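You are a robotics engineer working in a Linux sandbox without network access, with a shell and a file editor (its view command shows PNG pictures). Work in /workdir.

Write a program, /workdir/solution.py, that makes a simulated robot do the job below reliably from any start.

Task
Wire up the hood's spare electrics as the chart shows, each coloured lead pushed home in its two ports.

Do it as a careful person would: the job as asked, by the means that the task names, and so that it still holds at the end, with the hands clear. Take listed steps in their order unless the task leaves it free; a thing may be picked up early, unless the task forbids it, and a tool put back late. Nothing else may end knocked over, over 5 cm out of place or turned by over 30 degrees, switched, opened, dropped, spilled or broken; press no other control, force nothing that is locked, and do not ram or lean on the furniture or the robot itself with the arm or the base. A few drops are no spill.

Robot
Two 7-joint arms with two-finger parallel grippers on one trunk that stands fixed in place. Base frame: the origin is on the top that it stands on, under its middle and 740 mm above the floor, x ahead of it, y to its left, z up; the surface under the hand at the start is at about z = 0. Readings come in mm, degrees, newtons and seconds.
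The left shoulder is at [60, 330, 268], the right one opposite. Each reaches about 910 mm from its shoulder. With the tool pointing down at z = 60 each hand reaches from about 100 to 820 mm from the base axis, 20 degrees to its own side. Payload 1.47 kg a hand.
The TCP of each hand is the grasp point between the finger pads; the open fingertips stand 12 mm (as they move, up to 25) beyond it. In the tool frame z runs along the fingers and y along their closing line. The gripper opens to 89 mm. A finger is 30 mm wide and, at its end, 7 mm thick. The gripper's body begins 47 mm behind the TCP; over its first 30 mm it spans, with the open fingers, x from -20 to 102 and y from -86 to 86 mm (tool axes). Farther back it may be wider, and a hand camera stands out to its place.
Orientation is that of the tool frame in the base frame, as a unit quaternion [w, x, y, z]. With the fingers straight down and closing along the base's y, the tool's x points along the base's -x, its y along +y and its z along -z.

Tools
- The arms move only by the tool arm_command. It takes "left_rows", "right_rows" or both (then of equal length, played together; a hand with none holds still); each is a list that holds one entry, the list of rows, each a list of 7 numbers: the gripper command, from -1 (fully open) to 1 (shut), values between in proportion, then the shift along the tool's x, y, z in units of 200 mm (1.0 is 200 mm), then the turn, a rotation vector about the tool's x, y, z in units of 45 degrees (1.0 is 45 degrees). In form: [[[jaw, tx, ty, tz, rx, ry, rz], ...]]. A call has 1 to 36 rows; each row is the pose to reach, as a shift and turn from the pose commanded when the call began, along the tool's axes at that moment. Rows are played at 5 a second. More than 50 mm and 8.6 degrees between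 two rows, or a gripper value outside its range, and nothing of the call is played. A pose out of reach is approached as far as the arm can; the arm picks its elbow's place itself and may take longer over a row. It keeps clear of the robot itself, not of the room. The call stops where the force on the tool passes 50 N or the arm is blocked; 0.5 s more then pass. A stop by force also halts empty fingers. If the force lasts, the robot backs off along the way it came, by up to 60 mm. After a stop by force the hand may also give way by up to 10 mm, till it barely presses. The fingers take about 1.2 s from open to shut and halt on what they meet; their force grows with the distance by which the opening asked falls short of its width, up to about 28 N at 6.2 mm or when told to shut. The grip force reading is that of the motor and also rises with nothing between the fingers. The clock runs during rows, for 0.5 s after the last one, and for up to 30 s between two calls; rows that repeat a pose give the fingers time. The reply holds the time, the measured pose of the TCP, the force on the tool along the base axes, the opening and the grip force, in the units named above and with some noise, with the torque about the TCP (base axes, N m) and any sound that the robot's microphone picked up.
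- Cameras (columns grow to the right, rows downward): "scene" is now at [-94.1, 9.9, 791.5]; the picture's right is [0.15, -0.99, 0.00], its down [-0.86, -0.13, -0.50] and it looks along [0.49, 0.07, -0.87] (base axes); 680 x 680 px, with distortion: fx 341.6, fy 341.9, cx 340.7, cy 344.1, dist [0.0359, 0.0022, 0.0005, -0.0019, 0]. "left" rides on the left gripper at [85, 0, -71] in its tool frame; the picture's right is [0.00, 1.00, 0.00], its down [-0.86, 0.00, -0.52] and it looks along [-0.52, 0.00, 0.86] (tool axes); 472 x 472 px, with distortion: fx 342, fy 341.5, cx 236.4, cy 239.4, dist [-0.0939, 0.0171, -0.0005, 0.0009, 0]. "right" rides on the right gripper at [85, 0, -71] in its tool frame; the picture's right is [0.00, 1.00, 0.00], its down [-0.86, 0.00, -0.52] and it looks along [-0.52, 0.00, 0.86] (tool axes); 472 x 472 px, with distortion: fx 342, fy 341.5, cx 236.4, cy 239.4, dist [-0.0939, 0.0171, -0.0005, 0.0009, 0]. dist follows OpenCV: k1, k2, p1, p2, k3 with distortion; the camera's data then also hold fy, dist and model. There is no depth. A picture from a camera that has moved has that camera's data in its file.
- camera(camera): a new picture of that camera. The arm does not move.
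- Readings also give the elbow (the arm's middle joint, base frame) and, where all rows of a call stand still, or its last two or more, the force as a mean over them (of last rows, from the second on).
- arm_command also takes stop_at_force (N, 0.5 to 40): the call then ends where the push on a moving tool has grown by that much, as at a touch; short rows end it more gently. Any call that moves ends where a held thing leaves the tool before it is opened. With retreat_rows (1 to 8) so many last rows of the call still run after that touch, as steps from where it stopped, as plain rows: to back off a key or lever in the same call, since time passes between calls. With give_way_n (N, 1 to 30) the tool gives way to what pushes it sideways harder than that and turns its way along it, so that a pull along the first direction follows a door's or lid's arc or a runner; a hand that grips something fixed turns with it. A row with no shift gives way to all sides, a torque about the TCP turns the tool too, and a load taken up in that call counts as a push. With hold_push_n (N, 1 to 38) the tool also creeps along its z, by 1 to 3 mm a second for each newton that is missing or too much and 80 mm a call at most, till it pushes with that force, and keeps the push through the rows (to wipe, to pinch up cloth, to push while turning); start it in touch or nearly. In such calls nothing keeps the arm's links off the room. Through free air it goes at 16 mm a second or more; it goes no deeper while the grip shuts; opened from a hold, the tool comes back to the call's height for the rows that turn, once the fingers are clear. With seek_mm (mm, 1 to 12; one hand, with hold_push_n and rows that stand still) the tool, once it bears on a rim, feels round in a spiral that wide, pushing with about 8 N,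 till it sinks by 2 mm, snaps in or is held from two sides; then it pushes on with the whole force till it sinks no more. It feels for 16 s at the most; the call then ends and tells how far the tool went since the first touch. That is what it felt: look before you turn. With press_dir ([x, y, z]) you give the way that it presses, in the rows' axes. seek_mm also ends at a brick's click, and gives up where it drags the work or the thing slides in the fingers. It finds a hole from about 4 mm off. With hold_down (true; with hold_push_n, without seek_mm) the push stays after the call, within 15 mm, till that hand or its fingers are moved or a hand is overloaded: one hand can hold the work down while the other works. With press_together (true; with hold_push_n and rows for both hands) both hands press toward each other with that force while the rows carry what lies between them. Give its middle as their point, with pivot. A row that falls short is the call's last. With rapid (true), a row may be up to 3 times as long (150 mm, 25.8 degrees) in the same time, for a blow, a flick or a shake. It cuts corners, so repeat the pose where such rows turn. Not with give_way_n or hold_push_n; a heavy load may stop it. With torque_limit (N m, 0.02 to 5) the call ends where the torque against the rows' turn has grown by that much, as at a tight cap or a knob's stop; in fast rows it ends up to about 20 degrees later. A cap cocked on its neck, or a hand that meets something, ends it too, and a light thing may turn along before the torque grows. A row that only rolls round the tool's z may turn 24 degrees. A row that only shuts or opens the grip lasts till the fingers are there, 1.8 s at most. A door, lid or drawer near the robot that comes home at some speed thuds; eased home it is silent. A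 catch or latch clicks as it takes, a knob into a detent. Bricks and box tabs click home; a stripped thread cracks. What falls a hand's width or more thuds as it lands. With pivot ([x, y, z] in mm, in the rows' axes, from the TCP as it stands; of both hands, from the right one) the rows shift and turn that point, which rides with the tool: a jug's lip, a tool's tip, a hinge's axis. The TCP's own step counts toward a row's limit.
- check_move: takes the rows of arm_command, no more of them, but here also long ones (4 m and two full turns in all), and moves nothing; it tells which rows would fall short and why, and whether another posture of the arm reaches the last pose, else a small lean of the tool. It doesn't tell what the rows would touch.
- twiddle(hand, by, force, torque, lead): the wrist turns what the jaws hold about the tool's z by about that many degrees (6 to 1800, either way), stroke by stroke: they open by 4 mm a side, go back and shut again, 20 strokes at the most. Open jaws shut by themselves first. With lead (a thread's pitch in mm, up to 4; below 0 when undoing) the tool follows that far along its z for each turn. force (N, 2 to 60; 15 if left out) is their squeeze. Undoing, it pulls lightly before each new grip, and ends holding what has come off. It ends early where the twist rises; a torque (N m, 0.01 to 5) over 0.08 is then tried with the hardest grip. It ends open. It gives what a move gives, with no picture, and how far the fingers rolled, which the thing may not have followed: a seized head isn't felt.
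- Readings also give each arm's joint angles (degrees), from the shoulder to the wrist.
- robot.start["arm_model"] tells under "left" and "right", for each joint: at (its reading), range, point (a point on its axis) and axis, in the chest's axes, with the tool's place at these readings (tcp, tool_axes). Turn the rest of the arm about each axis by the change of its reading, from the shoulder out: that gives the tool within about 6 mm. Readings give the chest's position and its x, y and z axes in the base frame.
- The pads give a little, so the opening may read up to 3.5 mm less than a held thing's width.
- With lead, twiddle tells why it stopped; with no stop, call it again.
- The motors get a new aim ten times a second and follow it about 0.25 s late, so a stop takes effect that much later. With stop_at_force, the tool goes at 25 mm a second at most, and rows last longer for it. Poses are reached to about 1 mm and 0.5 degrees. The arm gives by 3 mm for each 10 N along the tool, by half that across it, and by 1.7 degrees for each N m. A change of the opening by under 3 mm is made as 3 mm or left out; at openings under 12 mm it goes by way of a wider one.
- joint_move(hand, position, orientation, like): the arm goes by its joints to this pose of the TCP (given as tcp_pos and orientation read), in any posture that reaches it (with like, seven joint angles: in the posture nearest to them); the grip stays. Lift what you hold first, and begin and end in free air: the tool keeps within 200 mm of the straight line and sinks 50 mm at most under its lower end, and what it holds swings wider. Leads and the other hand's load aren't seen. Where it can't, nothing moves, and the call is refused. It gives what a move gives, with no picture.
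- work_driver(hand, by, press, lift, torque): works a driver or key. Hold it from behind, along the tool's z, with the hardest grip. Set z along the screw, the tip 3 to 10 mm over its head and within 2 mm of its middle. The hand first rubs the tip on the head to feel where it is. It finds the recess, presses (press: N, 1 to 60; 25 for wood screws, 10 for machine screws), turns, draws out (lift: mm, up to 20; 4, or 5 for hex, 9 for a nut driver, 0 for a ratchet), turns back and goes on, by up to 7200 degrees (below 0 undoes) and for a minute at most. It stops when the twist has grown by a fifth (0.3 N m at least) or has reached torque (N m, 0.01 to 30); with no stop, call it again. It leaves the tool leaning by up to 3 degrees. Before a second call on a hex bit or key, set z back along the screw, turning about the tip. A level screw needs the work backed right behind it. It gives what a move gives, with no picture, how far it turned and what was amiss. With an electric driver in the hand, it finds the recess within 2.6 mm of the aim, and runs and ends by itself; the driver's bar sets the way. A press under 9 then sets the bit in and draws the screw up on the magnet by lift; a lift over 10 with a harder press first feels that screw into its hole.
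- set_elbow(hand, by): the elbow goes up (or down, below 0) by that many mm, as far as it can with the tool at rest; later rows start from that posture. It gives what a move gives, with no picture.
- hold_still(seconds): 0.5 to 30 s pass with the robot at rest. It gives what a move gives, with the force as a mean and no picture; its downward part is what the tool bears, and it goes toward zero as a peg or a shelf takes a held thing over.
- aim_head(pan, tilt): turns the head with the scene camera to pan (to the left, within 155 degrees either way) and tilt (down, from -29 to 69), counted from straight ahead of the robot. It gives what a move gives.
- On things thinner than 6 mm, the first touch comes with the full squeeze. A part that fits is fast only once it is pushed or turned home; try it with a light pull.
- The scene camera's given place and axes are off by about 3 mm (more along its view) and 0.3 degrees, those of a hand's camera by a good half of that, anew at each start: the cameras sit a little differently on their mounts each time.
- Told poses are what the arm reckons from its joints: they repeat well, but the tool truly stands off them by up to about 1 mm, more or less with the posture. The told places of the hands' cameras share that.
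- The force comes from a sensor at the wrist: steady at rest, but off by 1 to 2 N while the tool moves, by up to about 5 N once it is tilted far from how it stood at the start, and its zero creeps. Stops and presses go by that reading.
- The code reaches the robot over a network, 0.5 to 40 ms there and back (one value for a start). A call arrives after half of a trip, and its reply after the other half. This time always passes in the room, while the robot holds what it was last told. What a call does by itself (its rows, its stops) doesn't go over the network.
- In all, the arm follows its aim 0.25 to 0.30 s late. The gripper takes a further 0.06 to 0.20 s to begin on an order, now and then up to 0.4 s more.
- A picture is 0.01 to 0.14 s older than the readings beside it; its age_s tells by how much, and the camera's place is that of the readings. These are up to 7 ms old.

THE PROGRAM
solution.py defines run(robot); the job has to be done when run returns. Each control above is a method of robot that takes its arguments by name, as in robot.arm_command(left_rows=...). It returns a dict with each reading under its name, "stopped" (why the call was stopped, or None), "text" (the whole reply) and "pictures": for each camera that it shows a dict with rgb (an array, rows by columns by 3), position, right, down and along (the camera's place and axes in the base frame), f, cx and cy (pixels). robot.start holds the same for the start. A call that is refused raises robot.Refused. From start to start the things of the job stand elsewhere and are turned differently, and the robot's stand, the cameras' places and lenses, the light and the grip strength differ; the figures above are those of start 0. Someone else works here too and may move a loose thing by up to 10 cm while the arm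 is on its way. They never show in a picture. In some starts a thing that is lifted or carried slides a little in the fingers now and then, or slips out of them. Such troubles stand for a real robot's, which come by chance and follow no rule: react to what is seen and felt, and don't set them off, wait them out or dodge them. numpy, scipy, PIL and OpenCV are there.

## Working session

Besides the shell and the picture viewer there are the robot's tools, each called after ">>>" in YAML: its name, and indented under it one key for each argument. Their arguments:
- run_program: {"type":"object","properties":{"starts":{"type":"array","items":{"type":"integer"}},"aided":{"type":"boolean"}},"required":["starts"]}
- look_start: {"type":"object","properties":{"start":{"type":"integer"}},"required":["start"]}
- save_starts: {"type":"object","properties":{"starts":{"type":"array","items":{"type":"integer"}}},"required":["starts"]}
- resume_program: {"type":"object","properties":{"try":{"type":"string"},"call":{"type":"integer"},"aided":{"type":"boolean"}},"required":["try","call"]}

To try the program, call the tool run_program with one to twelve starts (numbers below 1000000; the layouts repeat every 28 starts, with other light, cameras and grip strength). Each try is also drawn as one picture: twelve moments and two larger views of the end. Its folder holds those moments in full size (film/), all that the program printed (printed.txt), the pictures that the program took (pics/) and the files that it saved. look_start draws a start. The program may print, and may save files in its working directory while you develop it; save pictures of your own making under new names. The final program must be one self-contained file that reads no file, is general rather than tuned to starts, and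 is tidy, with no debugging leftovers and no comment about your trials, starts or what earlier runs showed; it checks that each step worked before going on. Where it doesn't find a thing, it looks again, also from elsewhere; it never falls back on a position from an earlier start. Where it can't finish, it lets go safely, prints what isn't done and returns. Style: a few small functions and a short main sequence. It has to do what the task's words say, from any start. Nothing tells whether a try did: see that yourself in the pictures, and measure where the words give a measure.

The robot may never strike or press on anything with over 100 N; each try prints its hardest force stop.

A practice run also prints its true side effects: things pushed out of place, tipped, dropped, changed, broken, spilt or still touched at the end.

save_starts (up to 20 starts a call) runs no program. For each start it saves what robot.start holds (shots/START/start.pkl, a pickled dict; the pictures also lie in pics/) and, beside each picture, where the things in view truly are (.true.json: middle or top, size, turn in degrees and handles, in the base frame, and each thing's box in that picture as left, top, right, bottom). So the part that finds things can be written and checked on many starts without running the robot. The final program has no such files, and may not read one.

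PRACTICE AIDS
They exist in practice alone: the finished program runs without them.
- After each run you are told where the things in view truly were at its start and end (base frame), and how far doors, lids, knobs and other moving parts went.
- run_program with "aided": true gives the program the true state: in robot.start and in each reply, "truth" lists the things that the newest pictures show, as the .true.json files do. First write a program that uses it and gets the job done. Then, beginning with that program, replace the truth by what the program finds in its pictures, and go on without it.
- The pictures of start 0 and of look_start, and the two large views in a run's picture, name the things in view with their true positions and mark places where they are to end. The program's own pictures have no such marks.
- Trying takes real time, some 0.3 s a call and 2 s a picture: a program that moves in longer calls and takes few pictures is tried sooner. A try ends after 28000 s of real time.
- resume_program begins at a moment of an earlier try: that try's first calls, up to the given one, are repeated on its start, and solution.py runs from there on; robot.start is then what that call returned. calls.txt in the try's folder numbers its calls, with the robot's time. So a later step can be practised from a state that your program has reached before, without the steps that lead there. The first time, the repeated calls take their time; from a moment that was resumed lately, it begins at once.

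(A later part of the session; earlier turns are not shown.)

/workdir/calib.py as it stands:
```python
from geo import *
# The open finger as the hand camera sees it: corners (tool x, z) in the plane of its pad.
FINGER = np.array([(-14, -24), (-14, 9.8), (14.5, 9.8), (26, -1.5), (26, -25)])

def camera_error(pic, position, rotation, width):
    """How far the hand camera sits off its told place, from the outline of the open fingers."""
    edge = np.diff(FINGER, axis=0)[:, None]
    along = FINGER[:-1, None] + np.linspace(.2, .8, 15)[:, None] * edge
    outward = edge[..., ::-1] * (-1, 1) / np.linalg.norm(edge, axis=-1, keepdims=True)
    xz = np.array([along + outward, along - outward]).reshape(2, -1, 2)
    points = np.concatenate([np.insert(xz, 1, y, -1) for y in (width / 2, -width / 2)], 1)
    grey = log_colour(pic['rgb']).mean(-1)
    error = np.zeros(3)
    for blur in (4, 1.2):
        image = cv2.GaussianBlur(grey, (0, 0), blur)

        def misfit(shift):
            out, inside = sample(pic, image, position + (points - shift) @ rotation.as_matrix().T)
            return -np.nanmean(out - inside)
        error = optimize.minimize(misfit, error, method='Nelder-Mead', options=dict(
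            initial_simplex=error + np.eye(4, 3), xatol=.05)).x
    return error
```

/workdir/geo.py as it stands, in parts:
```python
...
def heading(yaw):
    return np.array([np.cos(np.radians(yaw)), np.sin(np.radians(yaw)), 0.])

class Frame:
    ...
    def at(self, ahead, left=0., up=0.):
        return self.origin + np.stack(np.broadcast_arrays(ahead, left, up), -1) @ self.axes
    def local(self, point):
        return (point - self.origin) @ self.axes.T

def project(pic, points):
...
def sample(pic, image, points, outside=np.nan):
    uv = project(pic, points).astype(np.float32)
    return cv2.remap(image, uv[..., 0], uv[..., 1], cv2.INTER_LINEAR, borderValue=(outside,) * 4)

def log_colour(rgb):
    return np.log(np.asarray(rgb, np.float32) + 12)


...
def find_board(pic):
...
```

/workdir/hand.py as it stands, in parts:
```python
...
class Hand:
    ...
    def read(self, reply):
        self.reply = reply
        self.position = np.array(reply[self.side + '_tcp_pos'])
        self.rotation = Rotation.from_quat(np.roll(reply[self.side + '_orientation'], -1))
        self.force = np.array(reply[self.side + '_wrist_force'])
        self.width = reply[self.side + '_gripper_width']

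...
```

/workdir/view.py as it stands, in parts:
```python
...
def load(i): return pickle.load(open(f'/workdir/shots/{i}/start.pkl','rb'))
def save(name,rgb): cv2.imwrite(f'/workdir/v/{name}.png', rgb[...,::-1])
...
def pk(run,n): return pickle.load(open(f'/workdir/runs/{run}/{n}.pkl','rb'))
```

View /workdir/v/a.png

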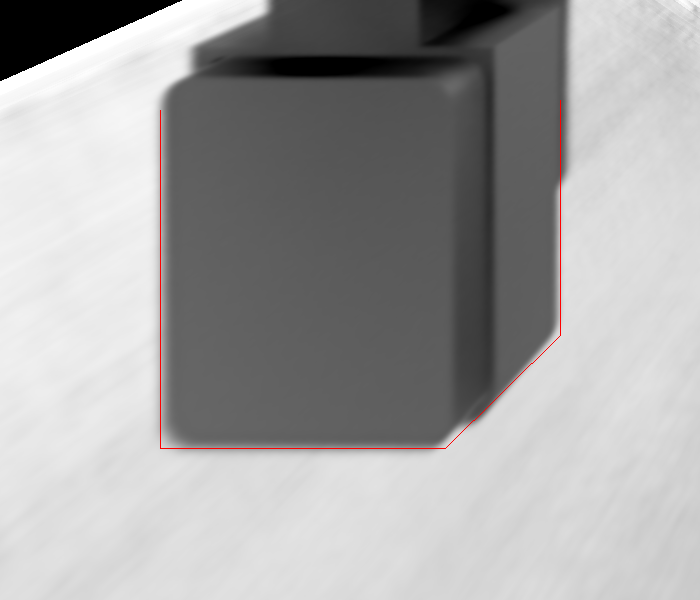

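```bash
cd /workdir; sed -i 's/^FINGER = .*/FINGER = np.array([(-14.3, -24), (-14.3, 10.4), (14.2, 10.4), (25.7, -0.9), (25.7, -25)])/' calib.py
cat > ports.py <<'EOF'
from calib import *
PORT_Z = 42.
PORTS = np.r_[360, 330, 300, 235, 205, 135:-136:-30, -205:-326:-30].astype(float)
CHART = dict(green=(70, 130, 80), purple=(100, 60, 150), brown=(115, 85, 65), pink=(235, 150, 185),
             blue=(50, 90, 175), red=(195, 45, 50), white=(235, 235, 235), yellow=(235, 205, 60),
             black=(45, 45, 48), orange=(230, 125, 55))

def polish(misfit, start, steps):
    simplex = start + np.eye(len(start) + 1, len(start), -1) * steps
    return optimize.minimize(misfit, start, method='Nelder-Mead', options=dict(initial_simplex=simplex, xatol=.02, fatol=1e-4))

def fit_ports(board, pics):
    """The board's frame refined on the row of port holes, and the share of the holes in view that fit."""
    maps = []
    for pic in pics:
        grey = log_colour(pic['rgb']).mean(-1)
        maps.append(np.tanh(8 * (cv2.GaussianBlur(grey, (0, 0), 4) - cv2.GaussianBlur(grey, (0, 0), 2))))

    def moved(x):
        return Frame(board.at(x[0], x[1]), board.yaw + x[2])

    def holes(x):
        points = moved(x).at(0, PORTS[None], PORT_Z)
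        return np.concatenate([sample(pic, dark, points)[0] for pic, dark in zip(pics, maps)])

    def misfit(x):
        return -np.nansum(holes(x))

    grid = np.mgrid[-14:15:2, -10:11:2, -1.5:1.6:.5].reshape(3, -1).T
    best = polish(misfit, min(grid, key=misfit), (1, 1, .2)).x
    seen = holes(best)
    return moved(best), np.mean(seen[np.isfinite(seen)] > .25)

def read_chart(pic, board):
    """Each colour's two ports, from the row of coloured dots under the chart's port names."""
    names, palette = list(CHART), log_colour(list(CHART.values())) - log_colour((235, 235, 235))
    h, v = np.meshgrid(np.arange(30, -60, -1.), np.arange(280, -280, -1.), indexing='ij')
    view = sample(pic, log_colour(pic['rgb']), board.at(218 + .342 * h, v, 275 + .94 * h), 0)
    view -= ndimage.percentile_filter(view[::6, ::6], 85, (9, 9, 1)).repeat(6, 0).repeat(6, 1)[:len(h), :h.shape[1]]
    ink = np.minimum(np.linalg.norm(view, axis=-1), .5)
    return view, ink
EOF
cat > t4.py <<'EOF'
from view import *
from ports import *
import time
def fixed(st,S,k,side):
    s=load(st);R=Rotation.from_quat(np.roll(s[side+'_orientation'],-1)); t=np.array(s[side+'_tcp_pos']);p=s['pictures'][side]
    m=R.inv().apply(p['position']-t)+camera_error(p,t,R,88.8)
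    p=dict(S[k]); p['position']=p['tcp']+Rotation.from_quat(p['q']).apply(m); return p
if __name__=='__main__':
  for st in (1,5,18,21):
    S=pk(f'008_start{st}','shots'); B=Frame(*S['board'])
    for side,ks in (('left',(290,70)),('right',(-45,-255))):
        pics=[fixed(st,S,f'port{k}',side) for k in ks]; t=time.time()
        F,sh=fit_ports(B,pics); print(st,side,F.origin.round(1),round(F.yaw,2),sh,round(time.time()-t,2))
        for p in pics:
            g=log_colour(p['rgb']).mean(-1); d=cv2.GaussianBlur(g,(0,0),4)-cv2.GaussianBlur(g,(0,0),2); out=''
            for v in PORTS:
                z,vv=np.meshgrid(np.arange(-3,3,.1),np.arange(-3,3,.1),indexing='ij')
                r=sample(p,d,F.at(0,v+vv,42+z))
                if np.isfinite(r).all():
                    w=np.maximum(r-0.7*r.max(),0); out+='%d:%.1f,%.1f '%(v,(w*vv).sum()/w.sum(),(w*z).sum()/w.sum())
            print('    ',out)
EOF
python3 -W ignore t4.py
```

```text
1 left [415.4 -40.3   0. ] -0.11 1.0 0.1
     360:1.1,0.5 330:0.8,0.5 300:0.5,0.5 235:0.3,0.6 205:0.3,0.7 
     205:1.0,0.0 135:0.3,0.1 105:0.0,0.2 75:-0.1,0.2 45:-0.3,0.3 15:-0.4,0.3 -15:-0.3,0.4 -45:-0.4,0.4 
1 right [415.4 -40.6   0. ] -0.12 1.0 0.1
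     75:0.6,-0.2 45:0.6,0.0 15:0.5,-0.1 -15:0.4,0.0 -45:0.3,0.0 -75:0.3,0.1 -105:0.3,0.0 -135:0.3,0.1 
     -135:-0.0,-0.1 -205:0.1,-0.1 -235:0.1,0.0 -265:-0.0,-0.1 -295:0.2,0.1 -325:0.1,0.1 
5 left [464.5 -38.5   0. ] 0.1 1.0 0.1
     360:0.2,0.1 330:0.1,0.1 300:0.0,-0.0 235:0.2,-0.2 205:0.2,-0.2 
     205:0.1,0.2 135:-0.2,0.0 105:-0.3,0.0 75:-0.2,-0.1 45:-0.3,-0.1 15:-0.3,-0.1 -15:0.0,-0.1 -45:0.1,-0.2 
5 right [465.5 -41.1   0. ] -0.03 1.0 0.1
     75:0.7,-0.1 45:0.6,0.1 15:0.5,0.2 -15:0.4,0.2 -45:0.2,0.3 -75:0.2,0.4 -105:0.2,0.4 -135:0.1,0.5 
     -135:0.3,-0.2 -205:0.1,-0.2 -235:0.2,-0.1 -265:0.0,-0.1 -295:-0.0,-0.0 -325:-0.2,0.1 
18 left [ 463.1 -189.1    0. ] 0.08 1.0 0.1
     360:-0.9,-0.0 330:-0.7,-0.1 300:-0.5,-0.2 235:-0.1,-0.3 205:0.1,-0.5 
     205:-1.0,-0.1 135:-0.6,-0.2 105:-0.4,-0.4 75:-0.4,-0.4 45:-0.2,-0.4 15:-0.1,-0.6 -15:0.2,-0.7 -45:0.2,-0.8 
18 right [ 466.  -189.5    0. ] -0.12 1.0 0.1
     75:0.8,0.0 45:0.6,-0.1 15:0.4,-0.1 -15:0.2,-0.1 -45:0.2,-0.3 -75:-0.0,-0.3 -105:-0.0,-0.4 -135:-0.1,-0.4 
     -135:0.3,0.3 -205:-0.0,0.1 -235:-0.1,0.1 -265:-0.0,-0.0 -295:-0.0,0.0 -325:-0.1,-0.2 
21 left [465.6 -40.8   0. ] -0.11 1.0 0.1
     360:0.8,0.3 330:0.7,0.2 300:0.5,0.1 235:0.0,-0.0 205:-0.1,-0.1 
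     205:0.4,0.4 135:0.4,0.3 105:-0.0,0.2 75:-0.0,0.3 45:-0.1,0.2 15:-0.3,0.1 -15:-0.4,0.1 -45:-0.6,-0.0 
21 right [465.6 -39.7   0. ] 0.01 1.0 0.1
     75:0.9,0.6 45:0.7,0.5 15:0.7,0.4 -15:0.5,0.3 -45:0.4,0.1 -75:0.3,0.0 -105:0.2,-0.3 -135:0.1,-0.4 
     -135:0.4,0.8 -205:0.1,0.3 -235:0.0,0.3 -265:-0.1,0.2 -295:-0.3,0.1 -325:-0.2,-0.1 
```

```bash
cd /workdir
python3 - <<'EOF'
s=open('ports.py').read()
i=s.index('def read_chart')
s=s[:i]+'''def read_chart(pic, board):
    """Each colour's two ports, from the row of coloured dots under the chart's port names."""
    h, v = np.meshgrid(np.arange(30, -50, -1.), np.arange(290, -290, -1.), indexing='ij')
    view = sample(pic, pic['rgb'], board.at(218 + .342 * h, v, 275 + .94 * h), 0)
    paper = cv2.morphologyEx(cv2.blur(view, (3, 3)), cv2.MORPH_CLOSE, np.ones((41, 41))) + 1.
    ink = tone(cv2.blur(view, (3, 7)), paper)
    palette = tone(np.array(list(CHART.values())), 235.)
    unlike = np.linalg.norm((ink[:, :, None] - palette) * (.7, 1, 1), axis=-1)

    def reading(row, first, scale):
        cost = unlike[row, np.round(first + scale * (PORTS[0] - PORTS)).astype(int)]
        colours = optimize.linear_sum_assignment(cost.repeat(2, 1))[1] // 2
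        return cost[np.arange(len(PORTS)), colours].mean(), colours, cost.argmin(1)

    cost, colours, nearest = min((reading(row, first, scale) for row in range(10, 70, 3) for first in range(30, 190)
                               for scale in (.525, .53, .535, .54, .545)), key=lambda r: r[0])
    print(cost, np.sum(colours != nearest))
    if np.sum(colours != nearest) > 1:
        return None
    return {name: PORTS[colours == k] for k, name in enumerate(CHART)}
'''
s=s.replace('def polish','''def tone(rgb, ground):
    """Lightness, redness and blueness of a colour against the ground that it lies on."""
    r, g, b = np.moveaxis(np.log((rgb / ground + .1) / 1.1), -1, 0)
    return np.stack([(r + g + b) / 3, r - g, b - g], -1).astype(np.float32)

def polish''')
open('ports.py','w').write(s)
EOF
cat > t5.py <<'EOF'
from t4 import *
import os,json
for st in (1,5,18,21):
    S=pk(f'008_start{st}','shots'); B=Frame(*S['board'])
    for side in ('left','right'):
        t=time.time(); r=read_chart(fixed(st,S,side+'chart',side),B)
print(r,time.time()-t)
X=[]
for i in sorted(map(int,os.listdir('shots'))):
    s=load(i); B,_=find_board(s['pictures']['scene'])
    for side in ('left','right'):
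        p=s['pictures'][side]
        a,v=np.meshgrid(np.arange(-15,-220,-1.),np.arange(550,-550,-1.),indexing='ij')
        P=B.at(a,v,6); im=sample(p,p['rgb'],P,0); ok=cv2.erode(np.isfinite(sample(p,p['rgb'][...,0].astype(np.float32),P)).astype(np.uint8),np.ones((31,31)))>0
        ok&=project(p,P)[...,1]<265
        bg=cv2.medianBlur(im,45)+1.; T=tone(im,bg); d=np.linalg.norm(T*(.5,1,1),axis=-1)
        m=cv2.morphologyEx(((d>.2)&ok).astype(np.uint8),cv2.MORPH_ERODE,cv2.getStructuringElement(2,(9,9)))
        n,l,st_,c=cv2.connectedComponentsWithStats(m)
        for k in range(1,n):
            if 25<st_[k,4]<200: X.append([*T[l==k].mean(0),550-c[k,0],*im[l==k].mean(0),bg[l==k].mean()])
X=np.array(X);np.save('X.npy',X);print(X.shape)
img=np.full((700,1400,3),255,np.uint8)
for l,cr,cb,v,r,g,b,bg in X:
    col=tuple(np.clip(np.array([r,g,b])*120/bg,0,235).tolist())
    cv2.circle(img,(int(250+cr*250),int(400-cb*250)),3,col,-1); cv2.circle(img,(int(950+cr*250),int(350-l*250)),3,col,-1)
for k in np.arange(-1,1.6,.5):
    for x0,y0 in((250,400),(950,350)):
        cv2.putText(img,'+%.1f'%k,(int(x0+k*250)-5,y0+4),0,.4,(0,0,0)); cv2.putText(img,'+%.1f'%k,(x0-5,int(y0-k*250)+4),0,.4,(0,0,0))
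save('a',img)
EOF
python3 -W ignore t5.py
```

```text
0.15516433293121776 0
0.1773824927971463 0
0.12296084208033001 0
0.14253310401517094 0
0.15228657279519114 0
0.18036699290792277 0
0.16335627464727615 0
0.17865177440328095 0
{'green': array([300.,  45.]), 'purple': array([235.,  15.]), 'brown': array([360., 105.]), 'pink': array([205.,  75.]), 'blue': array([330., 135.]), 'red': array([-105., -265.]), 'white': array([ -45., -205.]), 'yellow': array([-135., -325.]), 'black': array([ -75., -295.]), 'orange': array([ -15., -235.])} 0.32010316848754883
(703, 8)
```

View /workdir/v/a.png

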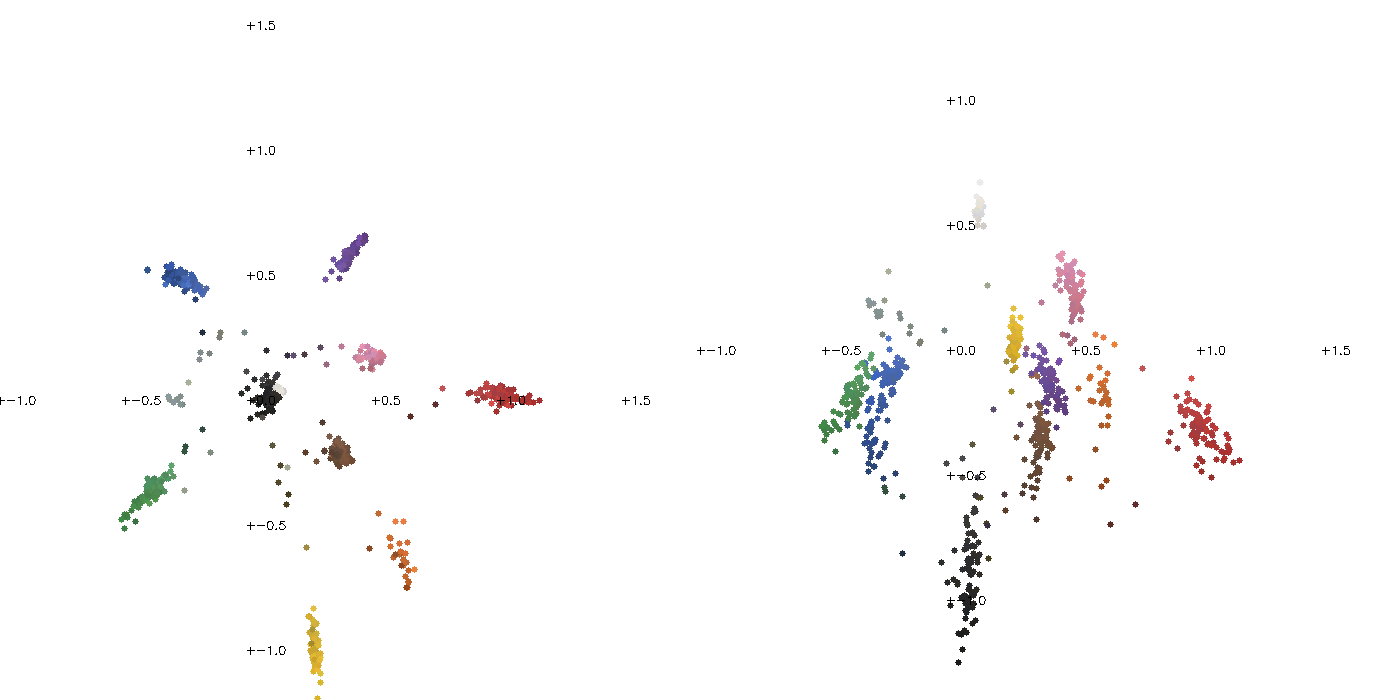

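```bash
cd /workdir; sed -i '/print(cost, np.sum/d' ports.py; python3 -c "
import numpy as np
X=np.load('X.npy')
P=dict(green=(-.2,-.43,-.35),purple=(-.12,.39,.6),brown=(-.35,.36,-.21),pink=(.25,.47,.18),blue=(-.2,-.28,.48),red=(-.3,1.02,.02),white=(.57,.11,.04),yellow=(.03,.25,-.98),black=(-.9,.06,0),orange=(-.2,.6,-.62))
C=np.array(list(P.values())); d=np.linalg.norm((X[:,None,:3]-C)*(.5,1,1),axis=-1); k=d.argmin(1)
for i,n in enumerate(P):
    m=(k==i)&(d.min(1)<.25); print(n,m.sum(),np.median(X[m,:3],0).round(2),X[m,:3].std(0).round(2))
"
cat > plugs.py <<'EOF'
from ports import *
from collections import namedtuple
# Tones of the leads against the mat.
LEADS = dict(green=(-.2, -.42, -.35), purple=(-.14, .38, .58), brown=(-.37, .36, -.21), pink=(.24, .48, .18),
             blue=(-.17, -.27, .48), red=(-.31, 1., .03), white=(.57, .11, .04), yellow=(.03, .25, -.98),
             black=(-.92, .07, .0), orange=(-.18, .59, -.62))
PLUG_Z = 6.
Plug = namedtuple('Plug', 'middle yaw score')

def plug_shape():
    """Points along and across a plug, counted from its body's middle, weighted for and against."""
    s, t = np.mgrid[-34:18, -10:11].astype(float)
    half = np.interp(s, [-34, -24, -23, -13, -12, 12, 13], [1.6, 1.6, 2.6, 4.3, 6, 6, -9])
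    inside = abs(t) <= half
    weight = inside / inside.sum() - ~inside * (abs(t) > half + 1) / (~inside * (abs(t) > half + 1)).sum()
    return s, t, weight

class TopView:
    """A hand camera's picture laid flat on the mat, a pixel to the millimetre, and sorted by colour."""

    def __init__(self, pic, board):
        self.board, self.eye = board, board.local(pic['position'])
        reach = int(.7 * self.eye[2])
        self.corner = np.round(self.eye[:2]) - (reach * .7, reach)
        a, v = np.mgrid[:1.4 * reach, :2 * reach] + self.corner[:, None, None]
        points = board.at(a, v, PLUG_Z)
        column, row = np.moveaxis(project(pic, points), -1, 0)
        self.known = ((row > 2) & (row < 265) & (abs(column - 235.5) < 233) & (abs(v) < 600)
                      & ~((a > -9) & (v > -372) & (v < 407)) & (a < 15))
        rgb = sample(pic, cv2.GaussianBlur(pic['rgb'], (0, 0), .7), points, 0)
        nearest = ndimage.distance_transform_edt(~self.known, return_indices=True)[1]
        mirror = np.clip(2 * nearest - np.indices(a.shape), 0, np.array(a.shape)[:, None, None] - 1)
        mirror = np.where(self.known[tuple(mirror)], mirror, nearest)
        seen = tone(rgb, cv2.medianBlur(rgb[tuple(mirror)], 51) + 1.)
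        tones = np.array(list(LEADS.values()), np.float32)
        unlike = np.linalg.norm((seen[:, :, None] - tones) * (.5, 1, 1), axis=-1) / (.7 + np.linalg.norm(tones * (.5, 1, 1), axis=-1))
        shade = np.clip(seen[..., :1], -.3, .1) * (1, 0, 0)
        bare = np.linalg.norm((seen - shade) * (.5, 1, 1), axis=-1) / .9
        odds = np.exp(-30 * np.dstack([unlike, bare]))
        self.share = (odds / odds.sum(-1, keepdims=True) * self.known[..., None]).astype(np.float32)
        self.rgb = rgb

    def at(self, image, points, outside=0.):
        cells = (self.board.local(points)[..., :2] - self.corner).astype(np.float32)
        return cv2.remap(image, cells[..., 1], cells[..., 0], cv2.INTER_LINEAR, borderValue=outside)

    def colour(self, name):
        return np.ascontiguousarray(self.share[..., list(LEADS).index(name)])

    def plugs(self, name):
        image, (s, t, weight), found = self.colour(name), plug_shape(), []
        solid = cv2.blur(image, (9, 9))
        smooth = cv2.GaussianBlur(image, (0, 0), .8)

        def misfit(x):
            return -np.sum(weight * self.at(smooth, Frame(x, x[2]).at(s, t)))

        for _ in range(5):
            cell = np.unravel_index(solid.argmax(), solid.shape)
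            if solid[cell] < .6:
                break
            spot = self.board.at(*(self.corner + cell))
            first = min(([*(spot + d * heading(yaw))[:2], yaw] for yaw in range(0, 360, 10) for d in range(-12, 13, 4)), key=misfit)
            fit = polish(misfit, np.array(first), (2, 2, 5))
            middle = np.array([*fit.x[:2], PLUG_Z])
            for point in (spot, middle):
                cv2.circle(solid, np.round(self.board.local(point)[:2] - self.corner)[::-1].astype(int), 12, 0, -1)
            if -fit.fun > .4 and all(np.linalg.norm(middle - p.middle) > 9 for p in found):
                found.append(Plug(middle, (fit.x[2] + 180) % 360 - 180, -fit.fun))
        return sorted(found, key=lambda p: -p.score)[:2]
EOF
cat > dbg.py <<'EOF'
import numpy as np, cv2
PAL=np.array([(0,200,0),(150,0,220),(130,70,20),(255,140,200),(0,60,255),(255,0,0),(255,255,255),(255,230,0),(0,0,0),(255,130,0),(110,125,120)],np.float32)
def draw(V,plugs,k=1.5,marks=()):
    out=[]
    for im in (np.clip(V.rgb*(110/np.median(V.rgb[V.known])),0,255).astype(np.uint8),(V.share@PAL).astype(np.uint8)):
        im=cv2.resize(np.ascontiguousarray(im[::-1,::-1]),None,fx=k,fy=k,interpolation=cv2.INTER_CUBIC)
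        def px(p):
            c=V.board.local(p)[...,:2]-V.corner
            return np.round(((np.array(V.known.shape)-1-c)[...,::-1]+.5)*k-.5).astype(np.int32)
        for n,p in plugs:
            u=np.array([np.cos(np.radians(p.yaw)),np.sin(np.radians(p.yaw)),0]); w=np.array([-u[1],u[0],0])
            P=np.array([p.middle+a*u+b*w for a,b in((-12,8),(12,8),(26,0),(12,-8),(-12,-8))])
            cv2.polylines(im,[px(P)],True,(0,255,255)); cv2.putText(im,'%s%.2f'%(n[:3],p.score),tuple(px(p.middle-25*u).tolist()),0,.35,(0,255,255))
        for m in marks: cv2.polylines(im,[px(np.array(m))],False,(255,0,255))
        out.append(im)
    return out
EOF
cat > t6.py <<'EOF'
from t4 import *
from plugs import *
from dbg import draw
import json
ims=[]
for st in (1,5,18,21):
    S=pk(f'008_start{st}','shots'); B=Frame(*S['board'])
    T=[t for t in json.load(open(f'shots/{st}/pics/000_scene.true.json'))['things'] if 'plug' in t['name']]
    for v in (380,230,80,-80,-230,-380):
        p=fixed(st,S,f'look{v}','left' if v>0 else 'right'); t=time.time()
        V=TopView(p,B); t1=time.time(); F=[(n,q) for n in LEADS for q in V.plugs(n)]; t2=time.time()
        o=''
        for n,q in F:
            for tt in T:
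                e=Frame(tt['centre'],tt['yaw']-90).local(q.middle)
                if tt['name'].startswith(n) and np.linalg.norm(e[:2])<10: o+=' %s %.1f %.1f %.0f|'%(n[:3],e[0],e[1],q.yaw-tt['yaw']+90)
        if o: print(st,v,o)
        if v in (230,-230,-380): ims+=[im[:360,:500] for im in draw(V,F)][(v==-380):] if v!=230 else [draw(V,F)[1][:360,:500]]
print(t1-t,t2-t1)
h=min(i.shape[0] for i in ims);w=min(i.shape[1] for i in ims)
save('a',np.vstack([np.hstack([i[:h,:w] for i in ims[k:k+4]]) for k in range(0,16,4)]))
EOF
python3 -W ignore t6.py
```

```text
green 73 [-0.18 -0.38 -0.37] [0.08 0.05 0.05]
purple 69 [-0.12  0.4   0.59] [0.07 0.03 0.04]
brown 77 [-0.36  0.36 -0.21] [0.11 0.03 0.03]
pink 70 [0.25 0.49 0.17] [0.08 0.04 0.02]
blue 100 [-0.17 -0.27  0.48] [0.13 0.05 0.03]
red 82 [-0.31  1.    0.02] [0.08 0.06 0.02]
white 34 [0.56 0.12 0.04] [0.04 0.01 0.01]
yellow 55 [ 0.02  0.26 -0.98] [0.06 0.01 0.07]
black 80 [-0.88  0.07  0.02] [0.16 0.03 0.05]
orange 28 [-0.18  0.61 -0.62] [0.15 0.04 0.07]
1 380  gre 0.5 -0.1 0| gre 1.4 0.3 0| pur 1.4 -0.7 -1| pur 2.3 -0.6 -0|
1 230  pur 1.5 -0.1 1| pur 1.2 -0.3 0| bro 0.3 -1.1 -0| bro -0.2 -0.3 -0| pin 0.8 -0.8 -1| pin 0.9 -1.3 -1|
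1 80  bro -0.2 -0.6 0| bro 0.7 -1.0 0| pin 0.3 -1.2 0| pin 0.8 -0.8 0| blu 1.8 -0.8 -1| blu 1.4 -1.1 -1|
1 -80  blu 0.3 -0.4 0| blu 0.5 -0.2 0|
5 380  gre -0.4 1.0 -0| gre 0.4 1.1 -0| pur 0.5 0.5 -1| pur 0.0 0.4 -1| bro 1.4 -0.5 -3|
5 230  gre -1.4 1.3 2| pur -1.1 0.5 -1| pur 0.1 0.3 -1| bro 0.1 -0.2 -1| bro 0.4 -0.2 -1| pin -0.8 -0.1 -0| blu 1.0 0.1 -2|
5 80  bro -1.2 1.1 0| bro -1.2 0.9 0| pin -1.3 -0.1 -1| pin -1.0 0.5 0| blu -0.4 0.4 -1| blu -0.3 0.3 -0|
5 -80  blu -0.6 -0.1 1|
18 380  gre -0.4 0.7 -0| gre 0.2 0.3 -0| pur 0.3 0.4 -1| pur -1.2 0.4 -1|
18 230  gre -1.9 -0.2 0| gre -3.9 -3.5 -154| pur -1.3 -0.2 -1| pur -1.4 -0.0 -0| bro -2.5 -0.1 0| bro -1.7 -0.5 -0| pin -0.5 -0.9 -1| pin 0.2 -1.3 -2|
18 80  bro -2.3 -0.7 1| bro -1.7 -0.3 5| pin -0.5 -1.0 -0| pin -0.2 -0.9 -0| blu -1.4 -1.5 -1| blu -1.0 -1.3 -1|
18 -80  blu 1.0 1.1 1| blu 0.4 0.6 -0|
21 380  gre 0.3 0.7 -0| gre 0.9 1.1 -0| pur 0.8 -0.1 -1| pur 0.4 -0.1 -1|
21 230  gre 0.8 1.1 1| pur 0.6 0.0 0| pur 1.0 -0.0 -0| bro -0.1 -0.4 -1| bro -0.1 -0.5 -1| pin -1.0 -0.6 -1| pin 2.5 -0.4 -1| blu -1.3 -0.5 -1| blu -9.1 0.0 1|
21 80  bro 1.2 -1.0 -0| bro 1.5 -0.7 -1| pin -2.2 -0.2 0| pin 2.0 0.2 1| blu 1.2 -0.4 -0| blu -1.8 -0.0 0|
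21 -80  blu -0.4 1.0 6|
0.03573250770568848 0.08834075927734375
```

View /workdir/v/a.png

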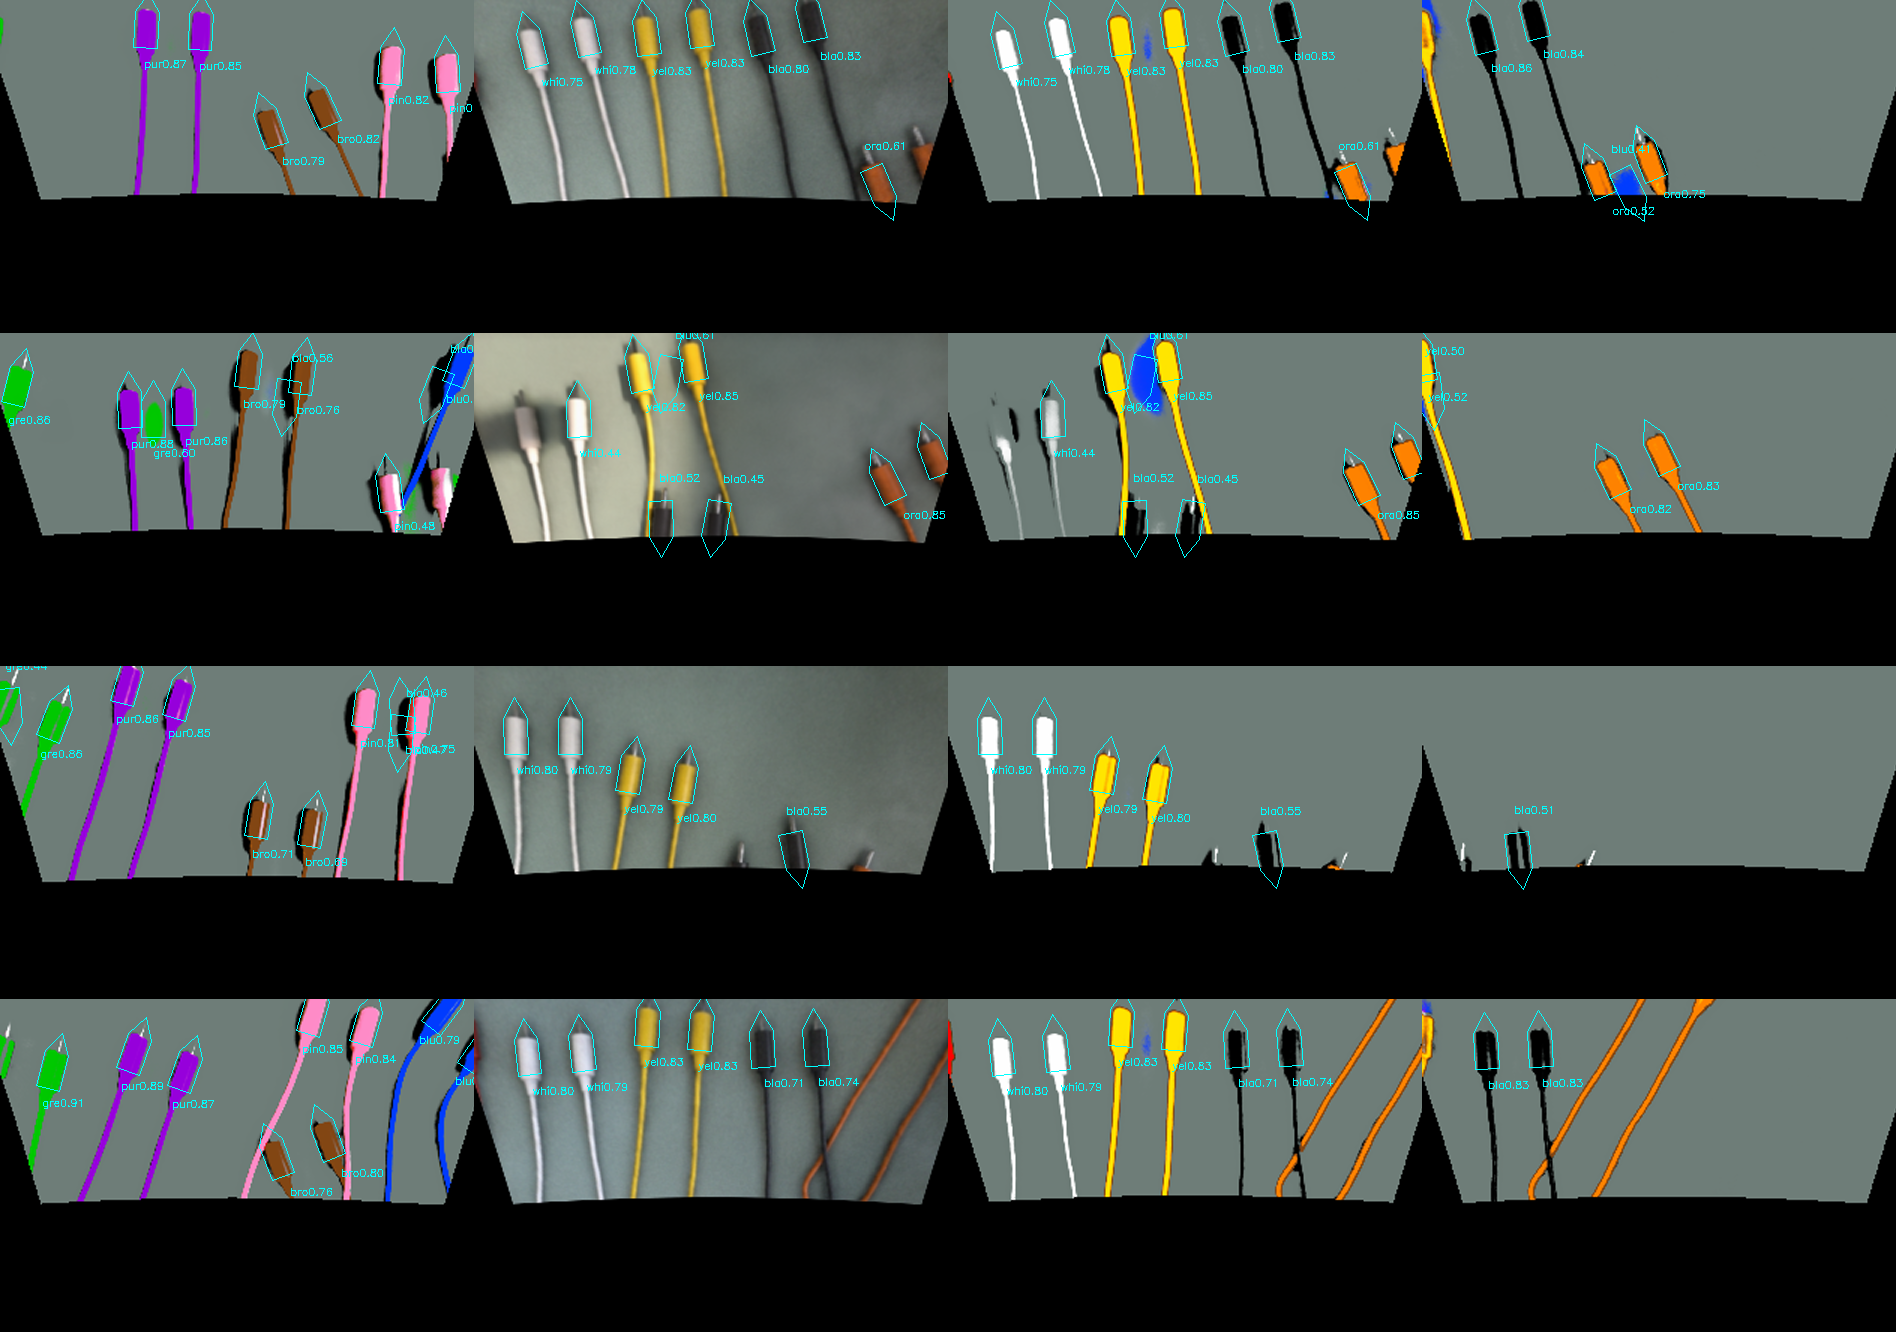

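```bash
cd /workdir && ls && wc -l *.py
```

```text
X.npy
calib.py
dbg.py
geo.py
hand.py
kin.py
lib0.py
pics
plugs.py
ports.py
runs
shots
solution.py
start0
t1.py
t2.py
t3.py
t4.py
t5.py
t6.py
v
view.py
   22 calib.py
   16 dbg.py
   81 geo.py
   42 hand.py
   27 kin.py
   30 lib0.py
   70 plugs.py
   57 ports.py
  147 solution.py
   14 t1.py
   18 t2.py
   22 t3.py
   21 t4.py
   29 t5.py
   21 t6.py
   31 view.py
  648 total
```

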